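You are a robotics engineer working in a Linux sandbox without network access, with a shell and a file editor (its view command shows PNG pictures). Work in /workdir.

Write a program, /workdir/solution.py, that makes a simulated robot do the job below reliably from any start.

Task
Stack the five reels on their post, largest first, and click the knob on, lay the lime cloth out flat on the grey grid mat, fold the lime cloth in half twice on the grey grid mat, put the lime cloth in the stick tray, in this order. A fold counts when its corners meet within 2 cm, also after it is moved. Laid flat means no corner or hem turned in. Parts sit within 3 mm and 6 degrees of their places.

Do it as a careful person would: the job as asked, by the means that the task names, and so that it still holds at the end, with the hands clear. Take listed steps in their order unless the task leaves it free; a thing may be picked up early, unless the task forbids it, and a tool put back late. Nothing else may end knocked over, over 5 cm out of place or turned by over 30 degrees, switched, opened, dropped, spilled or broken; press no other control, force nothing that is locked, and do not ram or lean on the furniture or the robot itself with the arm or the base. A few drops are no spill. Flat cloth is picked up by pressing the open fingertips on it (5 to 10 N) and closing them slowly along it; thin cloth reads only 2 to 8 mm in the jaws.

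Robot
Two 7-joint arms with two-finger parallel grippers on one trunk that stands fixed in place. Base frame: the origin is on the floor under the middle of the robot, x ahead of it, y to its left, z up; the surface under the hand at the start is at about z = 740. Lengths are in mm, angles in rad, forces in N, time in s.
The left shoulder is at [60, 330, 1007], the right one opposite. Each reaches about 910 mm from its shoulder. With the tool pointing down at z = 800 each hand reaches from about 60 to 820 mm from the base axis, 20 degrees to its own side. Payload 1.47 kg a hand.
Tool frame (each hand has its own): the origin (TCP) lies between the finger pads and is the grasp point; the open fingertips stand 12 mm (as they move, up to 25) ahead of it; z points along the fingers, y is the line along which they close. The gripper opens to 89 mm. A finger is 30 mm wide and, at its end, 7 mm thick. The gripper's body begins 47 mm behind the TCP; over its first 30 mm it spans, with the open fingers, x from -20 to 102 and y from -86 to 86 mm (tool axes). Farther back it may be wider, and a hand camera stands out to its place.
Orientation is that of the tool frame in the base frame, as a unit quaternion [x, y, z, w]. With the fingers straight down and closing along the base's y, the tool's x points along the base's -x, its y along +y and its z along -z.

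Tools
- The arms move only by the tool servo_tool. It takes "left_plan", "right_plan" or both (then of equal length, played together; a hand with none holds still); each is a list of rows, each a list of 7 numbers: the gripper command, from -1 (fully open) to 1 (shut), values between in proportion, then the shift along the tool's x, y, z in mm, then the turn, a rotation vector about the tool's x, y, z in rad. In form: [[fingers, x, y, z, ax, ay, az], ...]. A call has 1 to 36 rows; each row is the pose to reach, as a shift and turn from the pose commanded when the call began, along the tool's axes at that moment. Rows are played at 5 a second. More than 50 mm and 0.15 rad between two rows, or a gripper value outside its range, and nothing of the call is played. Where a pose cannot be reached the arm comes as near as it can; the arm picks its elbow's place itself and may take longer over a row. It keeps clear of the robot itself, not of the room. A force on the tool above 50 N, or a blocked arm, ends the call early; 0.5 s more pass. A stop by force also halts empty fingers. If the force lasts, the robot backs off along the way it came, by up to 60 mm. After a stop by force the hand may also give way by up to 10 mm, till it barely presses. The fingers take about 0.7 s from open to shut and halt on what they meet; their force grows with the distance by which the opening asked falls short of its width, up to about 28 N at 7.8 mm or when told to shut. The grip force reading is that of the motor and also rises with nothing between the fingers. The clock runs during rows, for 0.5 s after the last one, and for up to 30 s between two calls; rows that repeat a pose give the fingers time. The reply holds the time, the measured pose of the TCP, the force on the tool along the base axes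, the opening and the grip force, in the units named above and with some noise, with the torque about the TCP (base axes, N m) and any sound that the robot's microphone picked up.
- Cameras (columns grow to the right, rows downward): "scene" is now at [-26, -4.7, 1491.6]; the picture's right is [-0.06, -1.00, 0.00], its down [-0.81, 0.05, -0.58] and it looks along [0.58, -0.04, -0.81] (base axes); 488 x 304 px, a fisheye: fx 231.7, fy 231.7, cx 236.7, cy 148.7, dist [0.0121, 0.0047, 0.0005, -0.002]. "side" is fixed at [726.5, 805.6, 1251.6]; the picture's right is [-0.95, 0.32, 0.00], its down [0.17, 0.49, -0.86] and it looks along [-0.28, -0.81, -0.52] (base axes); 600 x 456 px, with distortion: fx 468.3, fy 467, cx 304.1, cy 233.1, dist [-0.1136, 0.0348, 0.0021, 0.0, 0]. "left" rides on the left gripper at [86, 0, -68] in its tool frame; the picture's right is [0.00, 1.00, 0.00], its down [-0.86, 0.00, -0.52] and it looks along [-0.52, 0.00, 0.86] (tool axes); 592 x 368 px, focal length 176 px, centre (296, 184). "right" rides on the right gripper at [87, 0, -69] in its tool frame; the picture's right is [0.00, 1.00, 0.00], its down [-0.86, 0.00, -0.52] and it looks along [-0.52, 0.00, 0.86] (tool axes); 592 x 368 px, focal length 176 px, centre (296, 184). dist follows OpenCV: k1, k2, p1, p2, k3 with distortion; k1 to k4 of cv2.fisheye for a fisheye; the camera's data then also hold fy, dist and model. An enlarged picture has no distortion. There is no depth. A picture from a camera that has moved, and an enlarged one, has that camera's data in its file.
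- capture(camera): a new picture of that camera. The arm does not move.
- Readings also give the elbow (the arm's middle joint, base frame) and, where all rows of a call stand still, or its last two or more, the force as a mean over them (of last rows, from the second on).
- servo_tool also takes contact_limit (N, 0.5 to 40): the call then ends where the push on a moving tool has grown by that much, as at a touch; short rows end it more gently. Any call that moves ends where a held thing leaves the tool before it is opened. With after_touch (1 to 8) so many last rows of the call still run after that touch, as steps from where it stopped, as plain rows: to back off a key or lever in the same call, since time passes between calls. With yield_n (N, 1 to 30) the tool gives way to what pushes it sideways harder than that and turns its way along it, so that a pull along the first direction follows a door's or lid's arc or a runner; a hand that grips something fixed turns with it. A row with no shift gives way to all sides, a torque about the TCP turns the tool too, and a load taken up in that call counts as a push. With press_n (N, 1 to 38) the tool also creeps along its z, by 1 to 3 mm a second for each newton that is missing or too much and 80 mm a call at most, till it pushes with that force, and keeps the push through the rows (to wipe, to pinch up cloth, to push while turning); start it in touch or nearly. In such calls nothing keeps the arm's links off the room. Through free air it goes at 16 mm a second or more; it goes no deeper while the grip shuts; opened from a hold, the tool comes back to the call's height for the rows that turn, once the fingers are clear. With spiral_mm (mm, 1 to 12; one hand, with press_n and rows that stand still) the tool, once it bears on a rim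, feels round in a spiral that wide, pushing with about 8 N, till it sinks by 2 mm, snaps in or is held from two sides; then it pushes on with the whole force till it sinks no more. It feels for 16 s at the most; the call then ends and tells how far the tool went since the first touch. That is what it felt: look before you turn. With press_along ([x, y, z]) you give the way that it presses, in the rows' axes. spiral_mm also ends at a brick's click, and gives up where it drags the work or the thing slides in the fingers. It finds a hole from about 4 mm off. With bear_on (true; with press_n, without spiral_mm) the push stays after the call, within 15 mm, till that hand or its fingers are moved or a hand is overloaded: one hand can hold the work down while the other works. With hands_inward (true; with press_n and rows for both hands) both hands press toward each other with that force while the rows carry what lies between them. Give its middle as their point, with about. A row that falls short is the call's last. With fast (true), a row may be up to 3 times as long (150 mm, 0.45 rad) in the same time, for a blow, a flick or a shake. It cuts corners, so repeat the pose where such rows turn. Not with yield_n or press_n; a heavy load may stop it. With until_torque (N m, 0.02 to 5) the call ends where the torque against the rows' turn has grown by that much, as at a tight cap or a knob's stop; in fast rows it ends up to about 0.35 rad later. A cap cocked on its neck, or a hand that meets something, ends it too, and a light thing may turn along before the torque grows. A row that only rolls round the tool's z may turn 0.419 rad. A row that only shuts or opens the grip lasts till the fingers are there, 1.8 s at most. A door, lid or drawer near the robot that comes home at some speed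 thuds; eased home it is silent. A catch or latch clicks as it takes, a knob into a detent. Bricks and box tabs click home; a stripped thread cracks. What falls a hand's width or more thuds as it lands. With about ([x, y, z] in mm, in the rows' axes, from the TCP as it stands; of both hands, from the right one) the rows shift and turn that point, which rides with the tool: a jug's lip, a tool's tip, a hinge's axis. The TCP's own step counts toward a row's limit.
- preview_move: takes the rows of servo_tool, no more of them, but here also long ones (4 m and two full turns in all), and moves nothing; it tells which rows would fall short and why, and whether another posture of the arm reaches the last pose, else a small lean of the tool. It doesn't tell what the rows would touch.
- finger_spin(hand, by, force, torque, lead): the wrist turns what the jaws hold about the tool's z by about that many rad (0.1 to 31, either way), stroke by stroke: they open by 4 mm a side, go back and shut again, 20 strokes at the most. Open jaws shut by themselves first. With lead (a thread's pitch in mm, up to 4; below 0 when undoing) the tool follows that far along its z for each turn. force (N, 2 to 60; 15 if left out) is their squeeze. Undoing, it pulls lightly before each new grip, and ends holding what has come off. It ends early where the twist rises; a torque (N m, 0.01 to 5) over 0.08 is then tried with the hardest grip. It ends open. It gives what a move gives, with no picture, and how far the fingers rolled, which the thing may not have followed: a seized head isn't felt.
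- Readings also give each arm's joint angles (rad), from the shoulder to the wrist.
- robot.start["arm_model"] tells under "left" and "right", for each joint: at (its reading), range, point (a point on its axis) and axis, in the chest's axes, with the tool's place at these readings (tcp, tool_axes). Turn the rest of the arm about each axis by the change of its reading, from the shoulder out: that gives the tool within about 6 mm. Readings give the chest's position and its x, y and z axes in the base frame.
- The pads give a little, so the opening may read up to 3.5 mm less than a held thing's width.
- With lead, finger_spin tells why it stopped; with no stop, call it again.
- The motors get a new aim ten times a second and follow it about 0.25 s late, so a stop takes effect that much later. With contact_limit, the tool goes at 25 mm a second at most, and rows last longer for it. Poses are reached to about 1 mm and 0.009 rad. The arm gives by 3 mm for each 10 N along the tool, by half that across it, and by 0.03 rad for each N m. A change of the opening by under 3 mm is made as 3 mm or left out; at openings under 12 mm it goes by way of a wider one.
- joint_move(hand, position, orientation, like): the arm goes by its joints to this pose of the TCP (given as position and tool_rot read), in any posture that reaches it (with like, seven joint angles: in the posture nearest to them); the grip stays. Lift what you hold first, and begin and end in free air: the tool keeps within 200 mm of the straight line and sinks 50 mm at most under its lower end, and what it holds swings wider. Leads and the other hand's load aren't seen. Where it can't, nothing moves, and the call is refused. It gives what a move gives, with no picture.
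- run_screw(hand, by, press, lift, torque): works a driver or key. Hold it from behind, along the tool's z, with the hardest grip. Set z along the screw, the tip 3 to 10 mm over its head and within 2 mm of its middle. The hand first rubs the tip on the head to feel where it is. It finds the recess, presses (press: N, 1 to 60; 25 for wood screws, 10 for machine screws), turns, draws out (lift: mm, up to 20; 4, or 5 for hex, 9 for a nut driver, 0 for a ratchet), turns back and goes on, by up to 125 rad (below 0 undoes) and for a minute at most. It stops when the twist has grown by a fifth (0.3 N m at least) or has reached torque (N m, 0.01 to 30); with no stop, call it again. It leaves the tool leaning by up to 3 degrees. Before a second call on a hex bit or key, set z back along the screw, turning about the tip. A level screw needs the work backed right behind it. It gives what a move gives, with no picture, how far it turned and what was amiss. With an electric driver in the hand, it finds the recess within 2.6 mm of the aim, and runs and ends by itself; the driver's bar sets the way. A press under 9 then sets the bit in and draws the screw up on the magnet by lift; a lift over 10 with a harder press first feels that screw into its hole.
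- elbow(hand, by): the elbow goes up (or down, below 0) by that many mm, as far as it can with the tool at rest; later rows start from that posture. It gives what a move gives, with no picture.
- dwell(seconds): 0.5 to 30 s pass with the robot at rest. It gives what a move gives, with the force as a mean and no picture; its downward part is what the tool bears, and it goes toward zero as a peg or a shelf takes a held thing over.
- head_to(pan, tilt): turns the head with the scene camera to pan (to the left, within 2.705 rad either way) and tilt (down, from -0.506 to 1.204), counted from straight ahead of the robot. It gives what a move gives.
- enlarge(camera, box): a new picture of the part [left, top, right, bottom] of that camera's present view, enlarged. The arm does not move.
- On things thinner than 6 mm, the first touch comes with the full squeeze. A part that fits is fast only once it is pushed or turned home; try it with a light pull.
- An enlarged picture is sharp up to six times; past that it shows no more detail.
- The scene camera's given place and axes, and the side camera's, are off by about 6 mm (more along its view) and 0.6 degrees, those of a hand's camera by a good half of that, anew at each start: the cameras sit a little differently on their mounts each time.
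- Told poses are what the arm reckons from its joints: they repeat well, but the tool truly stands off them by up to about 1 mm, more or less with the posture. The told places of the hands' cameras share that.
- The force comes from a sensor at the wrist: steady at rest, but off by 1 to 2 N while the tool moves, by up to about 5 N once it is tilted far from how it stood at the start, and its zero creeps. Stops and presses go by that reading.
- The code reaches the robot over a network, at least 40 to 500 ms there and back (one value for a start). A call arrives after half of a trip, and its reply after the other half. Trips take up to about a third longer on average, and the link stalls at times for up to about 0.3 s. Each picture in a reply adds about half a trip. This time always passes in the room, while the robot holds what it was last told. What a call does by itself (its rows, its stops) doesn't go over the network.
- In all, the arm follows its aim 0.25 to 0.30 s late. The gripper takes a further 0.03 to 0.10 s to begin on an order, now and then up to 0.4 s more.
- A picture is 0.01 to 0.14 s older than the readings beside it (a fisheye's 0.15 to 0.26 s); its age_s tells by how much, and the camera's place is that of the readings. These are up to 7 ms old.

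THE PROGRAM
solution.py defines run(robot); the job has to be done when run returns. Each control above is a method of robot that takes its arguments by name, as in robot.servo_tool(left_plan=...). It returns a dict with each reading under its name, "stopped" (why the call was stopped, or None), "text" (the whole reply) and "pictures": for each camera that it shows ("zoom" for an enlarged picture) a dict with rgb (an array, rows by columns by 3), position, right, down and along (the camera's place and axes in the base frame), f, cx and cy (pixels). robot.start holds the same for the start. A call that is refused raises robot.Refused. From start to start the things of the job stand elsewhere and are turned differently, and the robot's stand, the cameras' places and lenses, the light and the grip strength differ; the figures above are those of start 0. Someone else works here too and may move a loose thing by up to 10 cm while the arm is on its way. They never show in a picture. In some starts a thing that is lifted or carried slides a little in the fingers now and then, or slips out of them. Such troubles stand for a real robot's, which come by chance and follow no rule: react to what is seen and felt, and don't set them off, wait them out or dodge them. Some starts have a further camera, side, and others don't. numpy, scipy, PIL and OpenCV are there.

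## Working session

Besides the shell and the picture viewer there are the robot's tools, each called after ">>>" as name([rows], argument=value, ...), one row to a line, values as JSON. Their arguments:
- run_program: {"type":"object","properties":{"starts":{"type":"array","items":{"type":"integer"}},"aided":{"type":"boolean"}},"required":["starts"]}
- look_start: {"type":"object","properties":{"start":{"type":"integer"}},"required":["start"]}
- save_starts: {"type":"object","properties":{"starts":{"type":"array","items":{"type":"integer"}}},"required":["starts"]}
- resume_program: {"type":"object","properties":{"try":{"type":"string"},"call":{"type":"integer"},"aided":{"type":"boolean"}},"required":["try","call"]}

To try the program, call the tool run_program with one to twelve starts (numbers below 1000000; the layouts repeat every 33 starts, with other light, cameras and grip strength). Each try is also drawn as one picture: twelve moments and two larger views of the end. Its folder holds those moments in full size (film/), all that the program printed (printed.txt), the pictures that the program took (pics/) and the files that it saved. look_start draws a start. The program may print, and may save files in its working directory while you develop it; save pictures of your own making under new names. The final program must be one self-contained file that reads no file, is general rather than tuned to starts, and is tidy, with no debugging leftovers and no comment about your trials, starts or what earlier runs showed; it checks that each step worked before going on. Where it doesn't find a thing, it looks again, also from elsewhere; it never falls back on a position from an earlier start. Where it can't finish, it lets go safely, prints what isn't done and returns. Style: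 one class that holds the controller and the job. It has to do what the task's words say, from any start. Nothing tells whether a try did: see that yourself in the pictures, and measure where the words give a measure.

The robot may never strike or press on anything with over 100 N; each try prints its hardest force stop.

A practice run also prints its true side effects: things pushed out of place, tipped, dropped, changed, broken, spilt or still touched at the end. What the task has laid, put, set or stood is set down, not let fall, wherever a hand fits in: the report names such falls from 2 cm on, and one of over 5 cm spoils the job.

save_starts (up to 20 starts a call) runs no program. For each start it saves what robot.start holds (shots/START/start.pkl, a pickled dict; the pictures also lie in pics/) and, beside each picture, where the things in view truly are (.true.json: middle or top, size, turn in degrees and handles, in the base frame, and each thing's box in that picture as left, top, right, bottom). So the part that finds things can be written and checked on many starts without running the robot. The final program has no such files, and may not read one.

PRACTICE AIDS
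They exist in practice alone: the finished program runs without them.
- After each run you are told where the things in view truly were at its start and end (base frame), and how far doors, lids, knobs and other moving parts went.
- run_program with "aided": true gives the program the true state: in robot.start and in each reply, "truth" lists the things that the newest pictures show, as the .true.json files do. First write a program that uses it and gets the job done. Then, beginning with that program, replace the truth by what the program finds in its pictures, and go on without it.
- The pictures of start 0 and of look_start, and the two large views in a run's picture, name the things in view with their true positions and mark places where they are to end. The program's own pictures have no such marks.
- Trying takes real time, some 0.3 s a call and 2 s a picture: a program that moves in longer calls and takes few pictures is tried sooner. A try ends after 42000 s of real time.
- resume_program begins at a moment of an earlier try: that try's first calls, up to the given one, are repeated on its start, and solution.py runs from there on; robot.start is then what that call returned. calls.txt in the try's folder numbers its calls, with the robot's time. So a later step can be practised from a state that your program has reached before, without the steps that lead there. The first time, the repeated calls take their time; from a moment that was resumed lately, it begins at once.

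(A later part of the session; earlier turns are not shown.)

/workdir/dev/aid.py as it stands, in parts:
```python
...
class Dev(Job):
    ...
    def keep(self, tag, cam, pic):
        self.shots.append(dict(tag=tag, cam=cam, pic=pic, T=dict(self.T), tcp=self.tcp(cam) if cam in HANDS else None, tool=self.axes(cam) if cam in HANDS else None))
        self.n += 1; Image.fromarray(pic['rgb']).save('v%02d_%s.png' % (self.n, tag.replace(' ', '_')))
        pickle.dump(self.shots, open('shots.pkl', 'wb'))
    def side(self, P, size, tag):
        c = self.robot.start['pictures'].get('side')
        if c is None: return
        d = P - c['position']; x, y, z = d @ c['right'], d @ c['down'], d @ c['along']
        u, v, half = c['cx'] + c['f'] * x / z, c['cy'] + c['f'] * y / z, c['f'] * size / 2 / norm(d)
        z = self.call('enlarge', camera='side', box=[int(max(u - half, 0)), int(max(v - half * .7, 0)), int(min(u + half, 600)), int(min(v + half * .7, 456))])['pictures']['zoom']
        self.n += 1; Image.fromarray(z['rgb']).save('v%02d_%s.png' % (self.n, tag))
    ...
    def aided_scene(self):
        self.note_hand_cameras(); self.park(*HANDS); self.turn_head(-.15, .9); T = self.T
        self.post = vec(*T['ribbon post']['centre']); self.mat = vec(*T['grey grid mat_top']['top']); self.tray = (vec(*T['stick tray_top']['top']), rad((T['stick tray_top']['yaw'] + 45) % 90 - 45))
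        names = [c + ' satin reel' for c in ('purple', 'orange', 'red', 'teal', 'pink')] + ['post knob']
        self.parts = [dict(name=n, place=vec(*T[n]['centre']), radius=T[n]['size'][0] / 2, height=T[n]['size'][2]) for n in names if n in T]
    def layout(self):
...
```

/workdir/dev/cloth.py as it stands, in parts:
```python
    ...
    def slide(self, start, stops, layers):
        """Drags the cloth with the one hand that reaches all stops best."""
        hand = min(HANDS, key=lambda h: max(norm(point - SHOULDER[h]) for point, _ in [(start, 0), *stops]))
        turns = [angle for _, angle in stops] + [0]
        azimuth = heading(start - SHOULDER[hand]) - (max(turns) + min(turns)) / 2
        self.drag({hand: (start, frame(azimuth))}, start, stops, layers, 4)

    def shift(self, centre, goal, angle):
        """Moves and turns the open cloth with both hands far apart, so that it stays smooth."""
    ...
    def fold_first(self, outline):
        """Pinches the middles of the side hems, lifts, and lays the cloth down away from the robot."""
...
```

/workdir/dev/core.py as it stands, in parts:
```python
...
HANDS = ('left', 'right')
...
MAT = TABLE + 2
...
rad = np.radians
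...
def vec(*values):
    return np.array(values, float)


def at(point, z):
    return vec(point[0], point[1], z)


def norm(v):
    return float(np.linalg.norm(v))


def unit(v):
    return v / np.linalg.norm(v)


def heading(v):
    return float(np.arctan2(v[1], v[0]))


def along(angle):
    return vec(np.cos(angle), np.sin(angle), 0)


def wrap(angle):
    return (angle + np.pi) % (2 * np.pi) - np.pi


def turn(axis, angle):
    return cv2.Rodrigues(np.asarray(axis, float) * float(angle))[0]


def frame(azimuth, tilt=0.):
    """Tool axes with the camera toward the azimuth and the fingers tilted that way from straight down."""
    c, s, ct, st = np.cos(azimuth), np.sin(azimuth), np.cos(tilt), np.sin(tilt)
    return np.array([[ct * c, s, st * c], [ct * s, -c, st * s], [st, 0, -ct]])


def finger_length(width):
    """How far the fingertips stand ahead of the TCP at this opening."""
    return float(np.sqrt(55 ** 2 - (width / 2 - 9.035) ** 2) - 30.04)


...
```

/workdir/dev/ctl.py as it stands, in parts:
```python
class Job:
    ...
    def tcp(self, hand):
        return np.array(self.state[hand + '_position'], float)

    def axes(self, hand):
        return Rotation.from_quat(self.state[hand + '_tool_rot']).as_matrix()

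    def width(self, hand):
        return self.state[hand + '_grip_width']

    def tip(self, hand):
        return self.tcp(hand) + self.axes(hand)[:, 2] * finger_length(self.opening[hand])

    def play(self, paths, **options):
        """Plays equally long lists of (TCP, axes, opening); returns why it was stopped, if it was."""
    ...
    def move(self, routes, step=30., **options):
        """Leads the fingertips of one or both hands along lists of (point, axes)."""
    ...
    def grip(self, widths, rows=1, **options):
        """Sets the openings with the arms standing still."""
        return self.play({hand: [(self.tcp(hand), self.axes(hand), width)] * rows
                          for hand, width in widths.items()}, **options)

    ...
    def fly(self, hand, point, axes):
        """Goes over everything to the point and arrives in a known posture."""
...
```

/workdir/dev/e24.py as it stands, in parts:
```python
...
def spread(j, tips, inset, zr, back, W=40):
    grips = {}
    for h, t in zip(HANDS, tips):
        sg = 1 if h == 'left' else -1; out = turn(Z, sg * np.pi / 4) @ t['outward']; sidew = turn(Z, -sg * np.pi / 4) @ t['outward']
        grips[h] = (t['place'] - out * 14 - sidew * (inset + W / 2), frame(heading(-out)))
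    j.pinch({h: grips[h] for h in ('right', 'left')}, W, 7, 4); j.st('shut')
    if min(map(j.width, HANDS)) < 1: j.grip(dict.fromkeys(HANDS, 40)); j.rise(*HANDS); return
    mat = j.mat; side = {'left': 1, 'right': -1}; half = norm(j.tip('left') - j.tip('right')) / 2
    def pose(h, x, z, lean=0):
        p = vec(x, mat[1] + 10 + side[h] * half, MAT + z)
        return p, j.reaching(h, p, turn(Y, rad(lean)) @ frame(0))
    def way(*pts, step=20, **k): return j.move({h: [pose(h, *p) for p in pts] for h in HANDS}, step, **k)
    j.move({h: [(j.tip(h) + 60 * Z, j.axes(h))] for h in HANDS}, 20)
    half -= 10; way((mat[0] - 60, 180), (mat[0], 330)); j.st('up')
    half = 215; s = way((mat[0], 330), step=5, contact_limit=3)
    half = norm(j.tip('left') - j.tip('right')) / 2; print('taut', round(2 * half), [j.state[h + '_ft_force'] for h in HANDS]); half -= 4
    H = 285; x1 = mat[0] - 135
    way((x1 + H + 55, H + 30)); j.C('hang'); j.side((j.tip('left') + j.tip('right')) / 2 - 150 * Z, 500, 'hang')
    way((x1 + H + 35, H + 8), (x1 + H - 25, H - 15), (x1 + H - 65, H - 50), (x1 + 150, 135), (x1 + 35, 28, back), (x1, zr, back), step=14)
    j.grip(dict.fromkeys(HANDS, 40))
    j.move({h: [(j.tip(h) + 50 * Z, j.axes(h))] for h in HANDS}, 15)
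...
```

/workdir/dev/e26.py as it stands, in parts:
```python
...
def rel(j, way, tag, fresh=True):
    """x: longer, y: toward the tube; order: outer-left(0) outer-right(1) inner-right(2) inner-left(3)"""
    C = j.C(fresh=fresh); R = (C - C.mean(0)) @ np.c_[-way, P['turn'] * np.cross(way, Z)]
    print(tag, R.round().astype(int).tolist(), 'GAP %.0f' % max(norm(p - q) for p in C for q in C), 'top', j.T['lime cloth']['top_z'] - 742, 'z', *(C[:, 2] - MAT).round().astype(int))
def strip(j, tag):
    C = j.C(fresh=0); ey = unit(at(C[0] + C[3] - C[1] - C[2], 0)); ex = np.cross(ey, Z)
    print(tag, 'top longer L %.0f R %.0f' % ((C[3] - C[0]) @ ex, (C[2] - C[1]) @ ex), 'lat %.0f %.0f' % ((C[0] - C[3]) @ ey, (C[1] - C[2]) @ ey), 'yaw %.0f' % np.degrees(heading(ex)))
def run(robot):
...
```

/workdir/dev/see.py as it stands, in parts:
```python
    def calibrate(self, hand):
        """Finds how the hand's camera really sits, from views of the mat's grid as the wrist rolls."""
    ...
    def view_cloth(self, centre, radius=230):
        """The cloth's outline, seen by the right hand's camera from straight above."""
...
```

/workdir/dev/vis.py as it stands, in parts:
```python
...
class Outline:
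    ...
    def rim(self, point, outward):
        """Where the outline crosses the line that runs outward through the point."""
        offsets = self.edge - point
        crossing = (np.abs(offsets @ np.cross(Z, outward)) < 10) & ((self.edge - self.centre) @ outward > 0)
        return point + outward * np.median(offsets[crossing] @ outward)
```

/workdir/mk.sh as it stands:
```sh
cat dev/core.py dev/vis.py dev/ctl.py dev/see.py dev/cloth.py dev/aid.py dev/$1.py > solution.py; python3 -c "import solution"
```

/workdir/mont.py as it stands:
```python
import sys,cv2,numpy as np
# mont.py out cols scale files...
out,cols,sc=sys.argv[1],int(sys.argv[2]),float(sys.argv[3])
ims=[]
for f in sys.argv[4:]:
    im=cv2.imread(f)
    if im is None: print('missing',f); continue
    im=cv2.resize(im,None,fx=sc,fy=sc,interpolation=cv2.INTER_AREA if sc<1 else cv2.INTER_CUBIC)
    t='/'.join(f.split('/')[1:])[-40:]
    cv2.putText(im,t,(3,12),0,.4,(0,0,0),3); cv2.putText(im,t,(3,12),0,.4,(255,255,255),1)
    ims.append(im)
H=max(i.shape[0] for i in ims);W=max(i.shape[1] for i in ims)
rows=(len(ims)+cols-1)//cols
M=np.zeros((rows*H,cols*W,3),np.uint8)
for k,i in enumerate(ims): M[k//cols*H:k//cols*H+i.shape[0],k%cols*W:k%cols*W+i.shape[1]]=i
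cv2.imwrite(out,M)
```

View /workdir/pics/m.png

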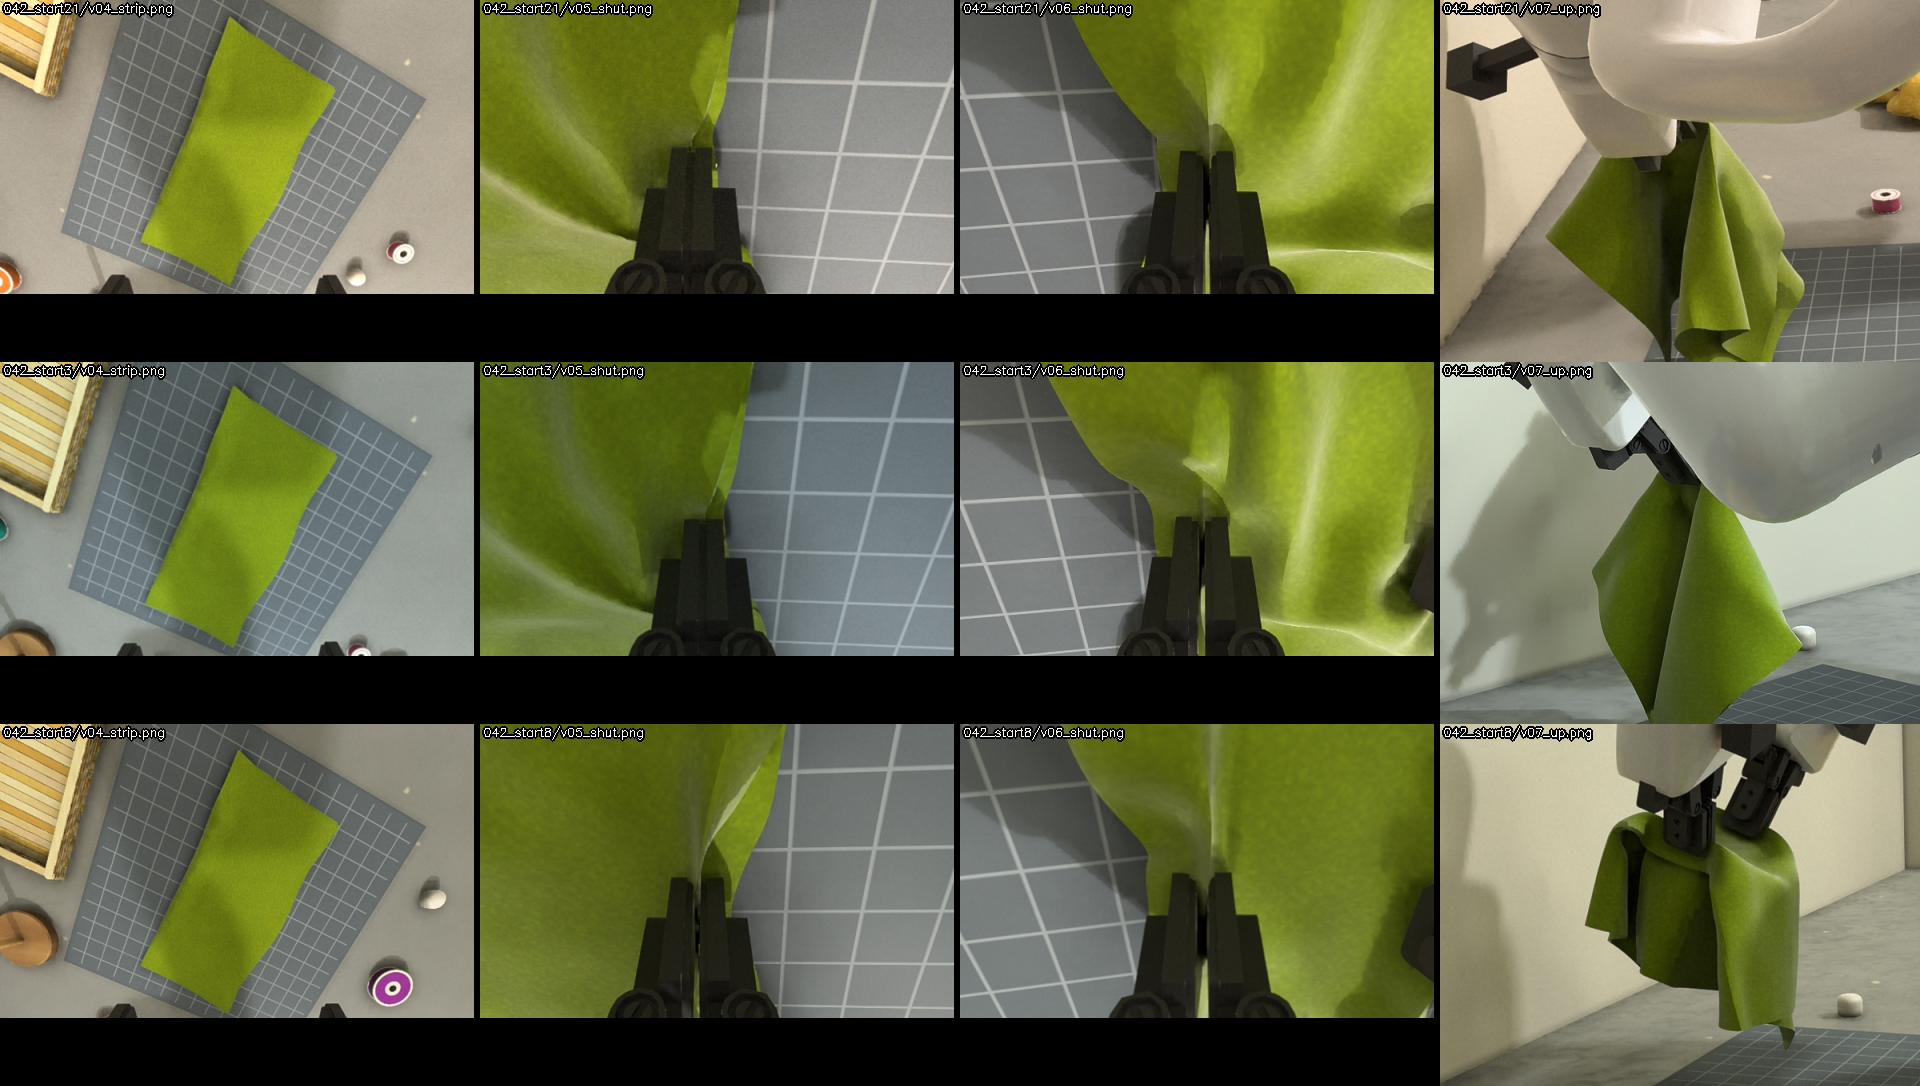

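```bash
cd /workdir
cat > dev/e27.py <<'E'
P = dict(b1l=1.5, b1r=-1, shut1={}, stroke1=(0, 0), low1=8, turn=1, W=54, out=5, h=3, f=5, inset=16, tinset=20, rel_h=14, rel_lean=20)
def end_pose(pin, outward, azimuth, width, h):
    roll = np.arcsin(h / (max(width, 14) + 7)); axes = turn(np.cross(Z, outward), roll) @ frame(azimuth)
    across = np.cos(roll) * outward - np.sin(roll) * Z
    return at(pin, MAT + h) + across * width / 2, axes
def end_pinch(j, holds, outward, depth, out, h, force):
    W = depth + out
    start = {hand: end_pose(pin, outward, az, W, h) for hand, (pin, az) in holds.items()}
    for hand in sorted(holds, key=j.parked.__contains__):
        j.fly(hand, start[hand][0] + 45 * Z, start[hand][1])
    j.grip(dict.fromkeys(holds, W))
    j.move({hand: [(p + 4 * Z, R)] for hand, (p, R) in start.items()})
    j.grip(dict.fromkeys(holds, W), 5, press_n=force)
    for hand in holds: print(' pressed', hand, 'z %.1f' % (j.tip(hand)[2] - start[hand][0][2]), j.state[hand + '_ft_force'], np.array(j.state[hand + '_torque']) * 1000)
    paths = {}
    for hand, (pin, az) in holds.items():
        p0, R0 = start[hand]; off = j.tcp(hand) - (p0 - R0[:, 2] * finger_length(W)); paths[hand] = []
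        for w in (*np.linspace(W, 14, int((W - 14) / 3.5))[1:], 7, 0, 0):
            p, R = end_pose(pin, outward, az, max(w, 4), h)
            paths[hand].append((p - R[:, 2] * finger_length(w) + off, R, w))
    j.play(paths, press_n=force)
def corners(j, tag, ax, fresh=True):
    C = j.C(fresh=fresh); R = (C - C.mean(0)) @ ax
    print(tag, R.round().astype(int).tolist(), 'z', *(C[:, 2] - MAT).round().astype(int), 'GAP %.0f' % max(norm(p - q) for p in C for q in C), 'top', j.T['lime cloth']['top_z'] - 742, 'jaws %.1f %.1f' % (j.width('left'), j.width('right')))
    return C
def strip(j, tag):
    C = j.C(fresh=0); ey = unit(at(C[0] + C[3] - C[1] - C[2], 0)); ex = np.cross(ey, Z)
    print(tag, 'top longer L %.0f R %.0f' % ((C[3] - C[0]) @ ex, (C[2] - C[1]) @ ex), 'lat %.0f %.0f' % ((C[0] - C[3]) @ ey, (C[1] - C[2]) @ ey), 'yaw %.0f' % np.degrees(heading(ex)))
def run(robot):
    try: go(robot)
    except Exception as e:
        import traceback; print('ERR', repr(e), [f.name for f in traceback.extract_tb(e.__traceback__)][2:6])
def go(robot):
    j = Dev(robot); j.aided_scene(); j.parts = []; j.stacked = 5; mat = j.mat; n = j.layout(); P.update(PAR.get(n, {})); print(PAR.get(n))
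    look = j.look; j.tag = 'look'; j.note = lambda *a: None
    def spy(cam, p, r):
        pic = look(cam, p, r); j.keep(j.tag, cam, pic); return pic
    j.calibrate('right'); j.look = spy
    o = j.view_cloth(j.C().mean(0), 240); C = o.corners(along(rad(12))); a = heading(C[2] + C[3] - C[0] - C[1])
    j.shift(C.mean(0), mat + vec(-12, 10, 0), rad(4 if mat[1] > -200 else 8) - a)
    o = j.view_cloth(mat)
    c, ahead = j.fold_first(o); j.tag = 'strip'
    o = j.view_cloth(c, 190); strip(j, 'F1')
    C = o.corners(ahead); ahead = np.cross(unit(C[0] + C[3] - C[1] - C[2]), Z); inward = Y * P['turn']
    c = mat + vec(10, 50, 0); angle = wrap(heading(inward) - heading(ahead))
    j.slide(C.mean(0), [(mat, 0), (mat, angle), (c, angle)], 2)
    o = j.view_cloth(c, 190); strip(j, 'turned'); print('CALLS', j.state['clock'])
    nl, nr, fr, fl = o.corners(X); way = unit(fl + fr - nl - nr); left = np.cross(Z, way); ax = np.c_[way, left]
    insets = (P['tinset'], P['inset'])[::P['turn']]
    edge = {'left': o.rim(nl - insets[0] * left, -way), 'right': o.rim(nr + insets[1] * left, -way)}
    W = P['W']
    holds = {hand: (edge[hand] + W * way, heading(sign * left)) for hand, sign in zip(HANDS, (1, -1))}
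    C0 = corners(j, 'before', ax, 0)
    end_pinch(j, holds, -way, W, P['out'], P['h'], P['f'])
    hem = HANDS[(P['turn'] + 1) // 2]
    j.keep('shut', hem, look(hem, j.tip(hem), 55))
    tips = {hand: holds[hand][0] for hand in HANDS}
    def to(steps, speed=14, base=tips):
        return j.move({hand: [(at(base[hand] + run * way, MAT + z), turn(left, -rad(lean)) @ frame(holds[hand][1])) for run, z, lean in steps] for hand in HANDS}, speed)
    to([(0, 20, 0), (10, 70, 10)])
    corners(j, 'lifted', ax); j.keep('lifted', hem, look(hem, j.tip(hem), 70))
    L = 302 - W; s = (mat[0] - 135 - (tips['left'][0] + tips['right'][0]) / 2)
    to([(30, 180, 25), (s + 20, L + 35, 35), (s - 45, L + 30, 35)])
    corners(j, 'hang', ax); j.side(j.tip('left') - Z * 130, 450, 'hang')
    to([(s - 25, L + 10, 35), (s + 35, L - 14, 35), (s + 75, L - 45, 35), (s + 165, L - 135, 35)])
    C = corners(j, 'half', ax); j.side(j.tip('left') - Z * 50, 400, 'half')
    near, far = ((0, 3), (1, 2))[::P['turn']]
    goal = C[list(far)].mean(0); shift = at(goal - C0[list(near)].mean(0), 0)
    base = {hand: tips[hand] + shift for hand in HANDS}
    to([(60, 75, 30), (15, 40, 25), (0, P['rel_h'] + 8, P['rel_lean']), (0, P['rel_h'], P['rel_lean'])], 10, base)
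    corners(j, 'down', ax); j.side(j.tip('left'), 300, 'down')
    j.play({hand: [(j.tcp(hand) - (w / 2) * (turn(left, -rad(P['rel_lean'])) @ way) * 1 + Z * w * np.sin(rad(P['rel_lean'])) , j.axes(hand), w) for w in (14, 24, 34)] for hand in HANDS} if 0 else {hand: [(j.tcp(hand) + Z * w * .15, j.axes(hand), w) for w in (14, 24, 34, 44)] for hand in HANDS})
    j.keep('open', hem, look(hem, j.tip(hem), 70))
    j.move({hand: [(j.tip(hand) - 60 * j.axes(hand)[:, 2], j.axes(hand))] for hand in HANDS}, 12)
    j.tag = 'pack'; o = j.view_cloth(base['left'] - 60 * left + 25 * way, 150); corners(j, 'F2', ax, 0)
    print(round(time.time() - j.t0))
PAR = {3: dict(), 8: dict(W=44, h=3.5), 21: dict(W=64, h=3), 9: dict(W=54, h=4, turn=-1)}
E
sh mk.sh e27
```

```text
(no output)
```

>>> run_program(starts=[3,8,21,9], aided=true)

```text
start 3: the program ran to its end; ended at 168 s after 97 calls; force stops 0; side effects: none; picture: runs/043_start3/film.png
truly, at the start (base frame, mm): ribbon post middle [318.0, 161.0, 794.0], turned -91.0 degrees; purple satin reel middle [535.0, -385.0, 748.0], turned 10.0 degrees; orange satin reel middle [374.0, -50.0, 748.0], turned -8.0 degrees; red satin reel middle [377.0, -178.0, 748.0], turned 31.0 degrees; teal satin reel middle [489.0, 247.0, 748.0], turned -4.0 degrees; pink satin reel middle [544.0, -313.0, 748.0], turned 133.0 degrees; post knob middle [877.0, -278.0, 750.0], turned -115.0 degrees; lime cloth middle [628.0, -20.0, 742.0], its own corners [[460.0, 125.0, 743.0], [483.0, -177.0, 743.0], [786.0, -159.0, 743.0], [763.0, 142.0, 745.0]], 100% lying open; grey grid mat top [635.0, -55.0, 742.0], turned 90.0 degrees; stick tray top [666.0, 278.0, 744.0], turned -92.0 degrees; stick tray middle [666.0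, 278.0, 752.0], turned -92.0 degrees
truly, at the end (base frame, mm): ribbon post middle [318.0, 161.0, 794.0], turned -91.0 degrees; purple satin reel middle [535.0, -385.0, 748.0], turned 10.0 degrees; orange satin reel middle [374.0, -50.0, 748.0], turned -8.0 degrees; red satin reel middle [377.0, -178.0, 748.0], turned 31.0 degrees; teal satin reel middle [489.0, 247.0, 748.0], turned -4.0 degrees; pink satin reel middle [544.0, -313.0, 748.0], turned 133.0 degrees; post knob middle [877.0, -278.0, 750.0], turned -115.0 degrees; lime cloth middle [612.0, 55.0, 750.0], its own corners [[598.0, -13.0, 750.0], [639.0, -69.0, 743.0], [519.0, 53.0, 750.0], [594.0, 63.0, 757.0]], 39% lying open; grey grid mat top [635.0, -55.0, 742.0], turned 90.0 degrees; stick tray top [666.0, 278.0, 744.0], turned -92.0 degrees; stick tray middle [666.0, 278.0, 752.0], turned -92.0 degrees; brown shipping carton right bottom flap middle [412.0, 785.0, 745.0], turned to -0.0 degrees (shut 90.0, open 0.0); red tape gun middle [466.0, 594.0, 769.0], turned 10.0 degrees; brown shipping carton back bottom flap middle [408.0, 820.0, 752.0], turned to 0.0 degrees (shut 90.0, open 0.0)
truly, parts that move: brown shipping carton right bottom flap turns from 90 (shut) to 0 (open) degrees: -0 at the start, -0 to -0 on the way, -0 at the end; brown shipping carton back bottom flap turns from 90 (shut) to 0 (open) degrees: 0 at the start, 0 to 0 on the way, 0 at the end
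{}
F1 top longer L 8 R 4 lat 4 2 yaw 4
turned top longer L 8 R 3 lat 4 2 yaw 88
CALLS 117.4
before [[-152, -3], [150, -2], [152, 1], [-149, 5]] z 2 1 1 1 GAP 304 top 13.0 jaws 18.0 88.8
 pressed left z 0.0 [-1.9, 1.5, 5.7] [ 20. 260. -30.]
 pressed right z 1.5 [-0.7, -0.9, 5.4] [-20. 240.  30.]
lifted [[-112, -13], [133, -13], [135, -10], [-157, 36]] z 57 1 1 1 GAP 296 top 87.0 jaws 2.4 2.0
hang [[-12, -55], [66, -76], [27, 64], [-81, 67]] z 265 62 1 164 GAP 292 top 296.0 jaws 2.4 2.0
half [[64, -61], [18, -62], [-71, 67], [-12, 56]] z 99 1 18 12 GAP 203 top 130.0 jaws 2.4 2.0
down [[20, -25], [50, -74], [-77, 42], [8, 57]] z 14 1 14 21 GAP 172 top 53.0 jaws 2.4 2.0
F2 [[11, -21], [54, -76], [-70, 42], [4, 55]] z 8 1 8 15 GAP 171 top 49.0 jaws 44.4 44.0
311

start 8: the program ran to its end; ended at 189 s after 97 calls; force stops 0; side effects: none; picture: runs/043_start8/film.png
truly, at the start (base frame, mm): ribbon post middle [460.0, 185.0, 794.0], turned -73.0 degrees; purple satin reel middle [621.0, -325.0, 748.0], turned 4.0 degrees; orange satin reel middle [367.0, 30.0, 748.0], turned -27.0 degrees; red satin reel middle [489.0, -325.0, 748.0], turned -115.0 degrees; teal satin reel middle [468.0, 303.0, 748.0], turned 63.0 degrees; pink satin reel middle [399.0, -233.0, 748.0], turned -51.0 degrees; post knob middle [751.0, -301.0, 750.0], turned -149.0 degrees; lime cloth middle [650.0, -61.0, 742.0], its own corners [[507.0, 109.0, 743.0], [482.0, -193.0, 743.0], [784.0, -223.0, 743.0], [808.0, 78.0, 745.0]], 100% lying open; grey grid mat top [635.0, -55.0, 742.0], turned 90.0 degrees; stick tray top [675.0, 275.0, 744.0], turned -91.0 degrees; stick tray middle [675.0, 275.0, 752.0], turned -91.0 degrees
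truly, at the end (base frame, mm): ribbon post middle [460.0, 185.0, 794.0], turned -73.0 degrees; purple satin reel middle [621.0, -325.0, 748.0], turned 4.0 degrees; orange satin reel middle [367.0, 30.0, 748.0], turned -27.0 degrees; red satin reel middle [489.0, -325.0, 748.0], turned -115.0 degrees; teal satin reel middle [468.0, 303.0, 748.0], turned 63.0 degrees; pink satin reel middle [399.0, -233.0, 748.0], turned -51.0 degrees; post knob middle [751.0, -301.0, 750.0], turned -149.0 degrees; lime cloth middle [562.0, 67.0, 748.0], its own corners [[490.0, 19.0, 760.0], [483.0, -10.0, 743.0], [465.0, 7.0, 743.0], [605.0, 86.0, 746.0]], 29% lying open; grey grid mat top [635.0, -55.0, 742.0], turned 90.0 degrees; stick tray top [675.0, 275.0, 744.0], turned -91.0 degrees; stick tray middle [675.0, 275.0, 752.0], turned -91.0 degrees; brown shipping carton right bottom flap middle [412.0, 785.0, 745.0], turned to -0.0 degrees (shut 90.0, open 0.0); red tape gun middle [466.0, 594.0, 769.0], turned 10.0 degrees; brown shipping carton back bottom flap middle [408.0, 820.0, 752.0], turned to 0.0 degrees (shut 90.0, open 0.0)
truly, parts that move: brown shipping carton right bottom flap turns from 90 (shut) to 0 (open) degrees: -0 at the start, -0 to -0 on the way, -0 at the end; brown shipping carton back bottom flap turns from 90 (shut) to 0 (open) degrees: 0 at the start, 0 to 0 on the way, 0 at the end
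{'W': 44, 'h': 3.5}
F1 top longer L 6 R 4 lat 7 2 yaw 3
turned top longer L 7 R 3 lat 6 3 yaw 82
CALLS 132.4
before [[-153, -3], [148, -3], [151, 1], [-146, 4]] z 2 1 1 1 GAP 303 top 12.0 jaws 18.0 88.8
 pressed left z 0.2 [-1.5, 1.7, 5.7] [-10. 190. -20.]
 pressed right z 0.0 [-0.8, -1.5, 5.7] [  0. 250.  30.]
lifted [[-119, -8], [132, -19], [137, -16], [-149, 42]] z 66 1 1 1 GAP 292 top 79.0 jaws 4.5 1.2
hang [[-15, -67], [14, -5], [11, 18], [-10, 54]] z 284 4 1 202 GAP 297 top 301.0 jaws 3.2 1.2
half [[102, -60], [-85, -3], [-100, 14], [83, 49]] z 119 1 1 39 GAP 246 top 135.0 jaws 3.2 1.2
down [[-8, -13], [-27, -37], [-47, -23], [81, 73]] z 10 1 1 5 GAP 159 top 28.0 jaws 3.2 1.2
F2 [[-20, -9], [-23, -39], [-43, -24], [85, 73]] z 18 1 1 4 GAP 161 top 25.0 jaws 44.5 44.0
346

start 21: the program ran to its end; ended at 175 s after 97 calls; force stops 0; side effects: none; picture: runs/043_start21/film.png
truly, at the start (base frame, mm): ribbon post middle [347.0, 21.0, 794.0], turned 173.0 degrees; purple satin reel middle [508.0, -354.0, 748.0], turned 118.0 degrees; orange satin reel middle [338.0, 195.0, 748.0], turned -85.0 degrees; red satin reel middle [355.0, -192.0, 748.0], turned 7.0 degrees; teal satin reel middle [517.0, 346.0, 748.0], turned 27.0 degrees; pink satin reel middle [639.0, -334.0, 748.0], turned -146.0 degrees; post knob middle [577.0, -296.0, 750.0], turned 92.0 degrees; lime cloth middle [607.0, -84.0, 742.0], its own corners [[404.0, 4.0, 741.0], [516.0, -277.0, 741.0], [800.0, -170.0, 743.0], [688.0, 110.0, 745.0]], 100% lying open; grey grid mat top [635.0, -55.0, 742.0], turned 90.0 degrees; stick tray top [736.0, 294.0, 744.0], turned -91.0 degrees; stick tray middle [736.0, 294.0, 752.0], turned -91.0 degrees
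truly, at the end (base frame, mm): ribbon post middle [347.0, 21.0, 794.0], turned 173.0 degrees; purple satin reel middle [508.0, -354.0, 748.0], turned 118.0 degrees; orange satin reel middle [338.0, 195.0, 748.0], turned -85.0 degrees; red satin reel middle [355.0, -192.0, 748.0], turned 7.0 degrees; teal satin reel middle [517.0, 346.0, 748.0], turned 27.0 degrees; pink satin reel middle [639.0, -334.0, 748.0], turned -146.0 degrees; post knob middle [577.0, -296.0, 750.0], turned 92.0 degrees; lime cloth middle [579.0, 6.0, 747.0], its own corners [[524.0, -67.0, 748.0], [504.0, -72.0, 743.0], [486.0, -54.0, 743.0], [545.0, -52.0, 744.0]], 28% lying open; grey grid mat top [635.0, -55.0, 742.0], turned 90.0 degrees; stick tray top [736.0, 294.0, 744.0], turned -91.0 degrees; brown shipping carton right bottom flap middle [412.0, 785.0, 745.0], turned to -0.0 degrees (shut 90.0, open 0.0); red tape gun middle [466.0, 594.0, 769.0], turned 10.0 degrees; stick tray middle [736.0, 294.0, 752.0], turned -91.0 degrees; brown shipping carton back bottom flap middle [408.0, 820.0, 752.0], turned to 0.0 degrees (shut 90.0, open 0.0)
truly, parts that move: brown shipping carton right bottom flap turns from 90 (shut) to 0 (open) degrees: -0 at the start, -0 to -0 on the way, -0 at the end; brown shipping carton back bottom flap turns from 90 (shut) to 0 (open) degrees: 0 at the start, 0 to 0 on the way, 0 at the end
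{'W': 64, 'h': 3}
F1 top longer L 6 R 3 lat 4 4 yaw 4
turned top longer L 5 R 2 lat 5 4 yaw 87
CALLS 124.6
before [[-152, -2], [148, -2], [152, 1], [-148, 3]] z 2 1 1 1 GAP 304 top 14.0 jaws 18.1 88.8
 pressed left z -0.2 [-1.5, 1.4, 5.3] [-20. 170. -60.]
 pressed right z -0.4 [-1.6, -1.0, 5.4] [-70. 210.  10.]
lifted [[-118, -4], [112, -7], [117, -4], [-112, 15]] z 70 1 1 61 GAP 245 top 90.0 jaws 8.0 11.5
hang [[-2, -12], [2, -4], [-2, 7], [2, 9]] z 267 25 11 258 GAP 257 top 288.0 jaws 8.0 11.5
half [[82, -13], [-75, -5], [-93, 13], [86, 6]] z 103 1 1 94 GAP 204 top 124.0 jaws 8.0 11.5
down [[27, -5], [-20, -14], [-38, 5], [32, 14]] z 14 1 1 5 GAP 70 top 35.0 jaws 8.0 11.5
F2 [[10, -5], [-10, -11], [-29, 6], [30, 11]] z 6 1 1 2 GAP 59 top 25.0 jaws 44.3 44.1
332

start 9: the program ran to its end; ended at 189 s after 97 calls; force stops 0; side effects: none; picture: runs/043_start9/film.png
truly, at the start (base frame, mm): ribbon post middle [397.0, 255.0, 794.0], turned -34.0 degrees; purple satin reel middle [553.0, -371.0, 748.0], turned 69.0 degrees; orange satin reel middle [419.0, 4.0, 748.0], turned 179.0 degrees; red satin reel middle [310.0, -262.0, 748.0], turned -68.0 degrees; teal satin reel middle [595.0, 181.0, 748.0], turned -41.0 degrees; pink satin reel middle [894.0, -367.0, 748.0], turned 137.0 degrees; post knob middle [711.0, -328.0, 750.0], turned -4.0 degrees; lime cloth middle [724.0, -100.0, 742.0], its own corners [[547.0, 34.0, 743.0], [590.0, -266.0, 743.0], [891.0, -228.0, 741.0], [848.0, 71.0, 745.0]], 100% lying open; grey grid mat top [685.0, -105.0, 742.0], turned 90.0 degrees; stick tray top [765.0, 238.0, 744.0], turned -95.0 degrees; stick tray middle [765.0, 238.0, 752.0], turned -95.0 degrees; yellow painting t-shirt middle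 [640.0, -719.0, 765.0], its own corners (two of the hem, then the upper outer ends) [[630.0, -742.0, 741.0], [624.0, -719.0, 793.0], [590.0, -803.0, 741.0], [600.0, -623.0, 741.0]], the middle of its top edge [767.0, -780.0, 747.0], 21% lying open; red tape gun middle [516.0, 544.0, 769.0], turned 10.0 degrees; shipping label middle [752.0, 525.0, 815.0], turned -90.0 degrees
truly, at the end (base frame, mm): ribbon post middle [397.0, 255.0, 794.0], turned -34.0 degrees; purple satin reel middle [553.0, -371.0, 748.0], turned 69.0 degrees; orange satin reel middle [419.0, 4.0, 748.0], turned 179.0 degrees; red satin reel middle [310.0, -262.0, 748.0], turned -68.0 degrees; teal satin reel middle [595.0, 181.0, 748.0], turned -41.0 degrees; pink satin reel middle [894.0, -367.0, 748.0], turned 137.0 degrees; post knob middle [711.0, -328.0, 750.0], turned -4.0 degrees; lime cloth middle [623.0, -116.0, 750.0], its own corners [[554.0, 5.0, 743.0], [584.0, -55.0, 743.0], [666.0, -106.0, 745.0], [535.0, -113.0, 742.0]], 31% lying open; grey grid mat top [685.0, -105.0, 742.0], turned 90.0 degrees; stick tray top [765.0, 238.0, 744.0], turned -95.0 degrees; brown shipping carton right bottom flap middle [462.0, 735.0, 745.0], turned to -0.0 degrees (shut 90.0, open 0.0); brown shipping carton back bottom flap middle [458.0, 770.0, 752.0], turned to 0.0 degrees (shut 90.0, open 0.0)
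truly, parts that move: brown shipping carton right bottom flap turns from 90 (shut) to 0 (open) degrees: -0 at the start, -0 to -0 on the way, -0 at the end; brown shipping carton back bottom flap turns from 90 (shut) to 0 (open) degrees: 0 at the start, 0 to 0 on the way, 0 at the end
{'W': 54, 'h': 4, 'turn': -1}
  SHORT servo_tool right hand out of reach, approached as far as the arm can: row 14 (row 14: the arm is stretched; sho
  SHORT servo_tool right hand out of reach, approached as far as the arm can: row 3 (row 3: the arm is stretched; short
F1 top longer L 4 R 9 lat 10 5 yaw 5
turned top longer L 5 R 11 lat 10 9 yaw -87
CALLS 133.4
before [[156, 4], [-147, 4], [-156, -7], [146, -1]] z 2 1 1 1 GAP 312 top 16.0 jaws 17.8 88.9
 pressed left z -0.4 [-2.2, 1.6, 5.6] [  0. 190. -20.]
 pressed right z 0.2 [-1.0, -1.0, 5.2] [  0. 230.  30.]
lifted [[134, 22], [-110, 15], [-149, -52], [125, 16]] z 2 68 4 1 GAP 294 top 83.0 jaws 2.1 3.1
hang [[4, 43], [0, 60], [-29, -50], [26, -53]] z 8 276 184 1 GAP 298 top 289.0 jaws 2.1 3.1
half [[-75, 47], [99, 54], [61, -40], [-85, -61]] z 1 113 20 0 GAP 244 top 126.0 jaws 2.1 3.1
down [[-30, 72], [4, 13], [79, -42], [-53, -43]] z 1 12 2 0 GAP 157 top 39.0 jaws 2.1 3.1
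F2 [[-27, 74], [0, 12], [79, -43], [-52, -43]] z 1 1 3 0 GAP 158 top 39.0 jaws 43.8 43.8
357
```

```bash
cd /workdir && python3 mont.py pics/m.png 4 0.8 runs/043_start{3,8,9}/v0{5_shut,6_lifted}.png runs/043_start21/v0{5,6,7,8,9}_*.png runs/043_start21/v1*.png; grep -n "" runs/043_start21/calls.txt | sed -n 66,80p | cut -c1-120
```

```text
66:66 124.6 s joint_move
67:67 124.6 s enlarge
68:68 128.0 s joint_move
69:69 129.8 s servo_tool
70:70 133.1 s joint_move
71:71 134.9 s servo_tool
72:72 136.1 s servo_tool
73:73 137.3 s servo_tool
74:74 138.9 s servo_tool
75:75 143.4 s servo_tool
76:76 143.5 s enlarge
77:77 145.4 s servo_tool
78:78 145.5 s capture
79:79 145.6 s enlarge
80:80 150.9 s servo_tool
```

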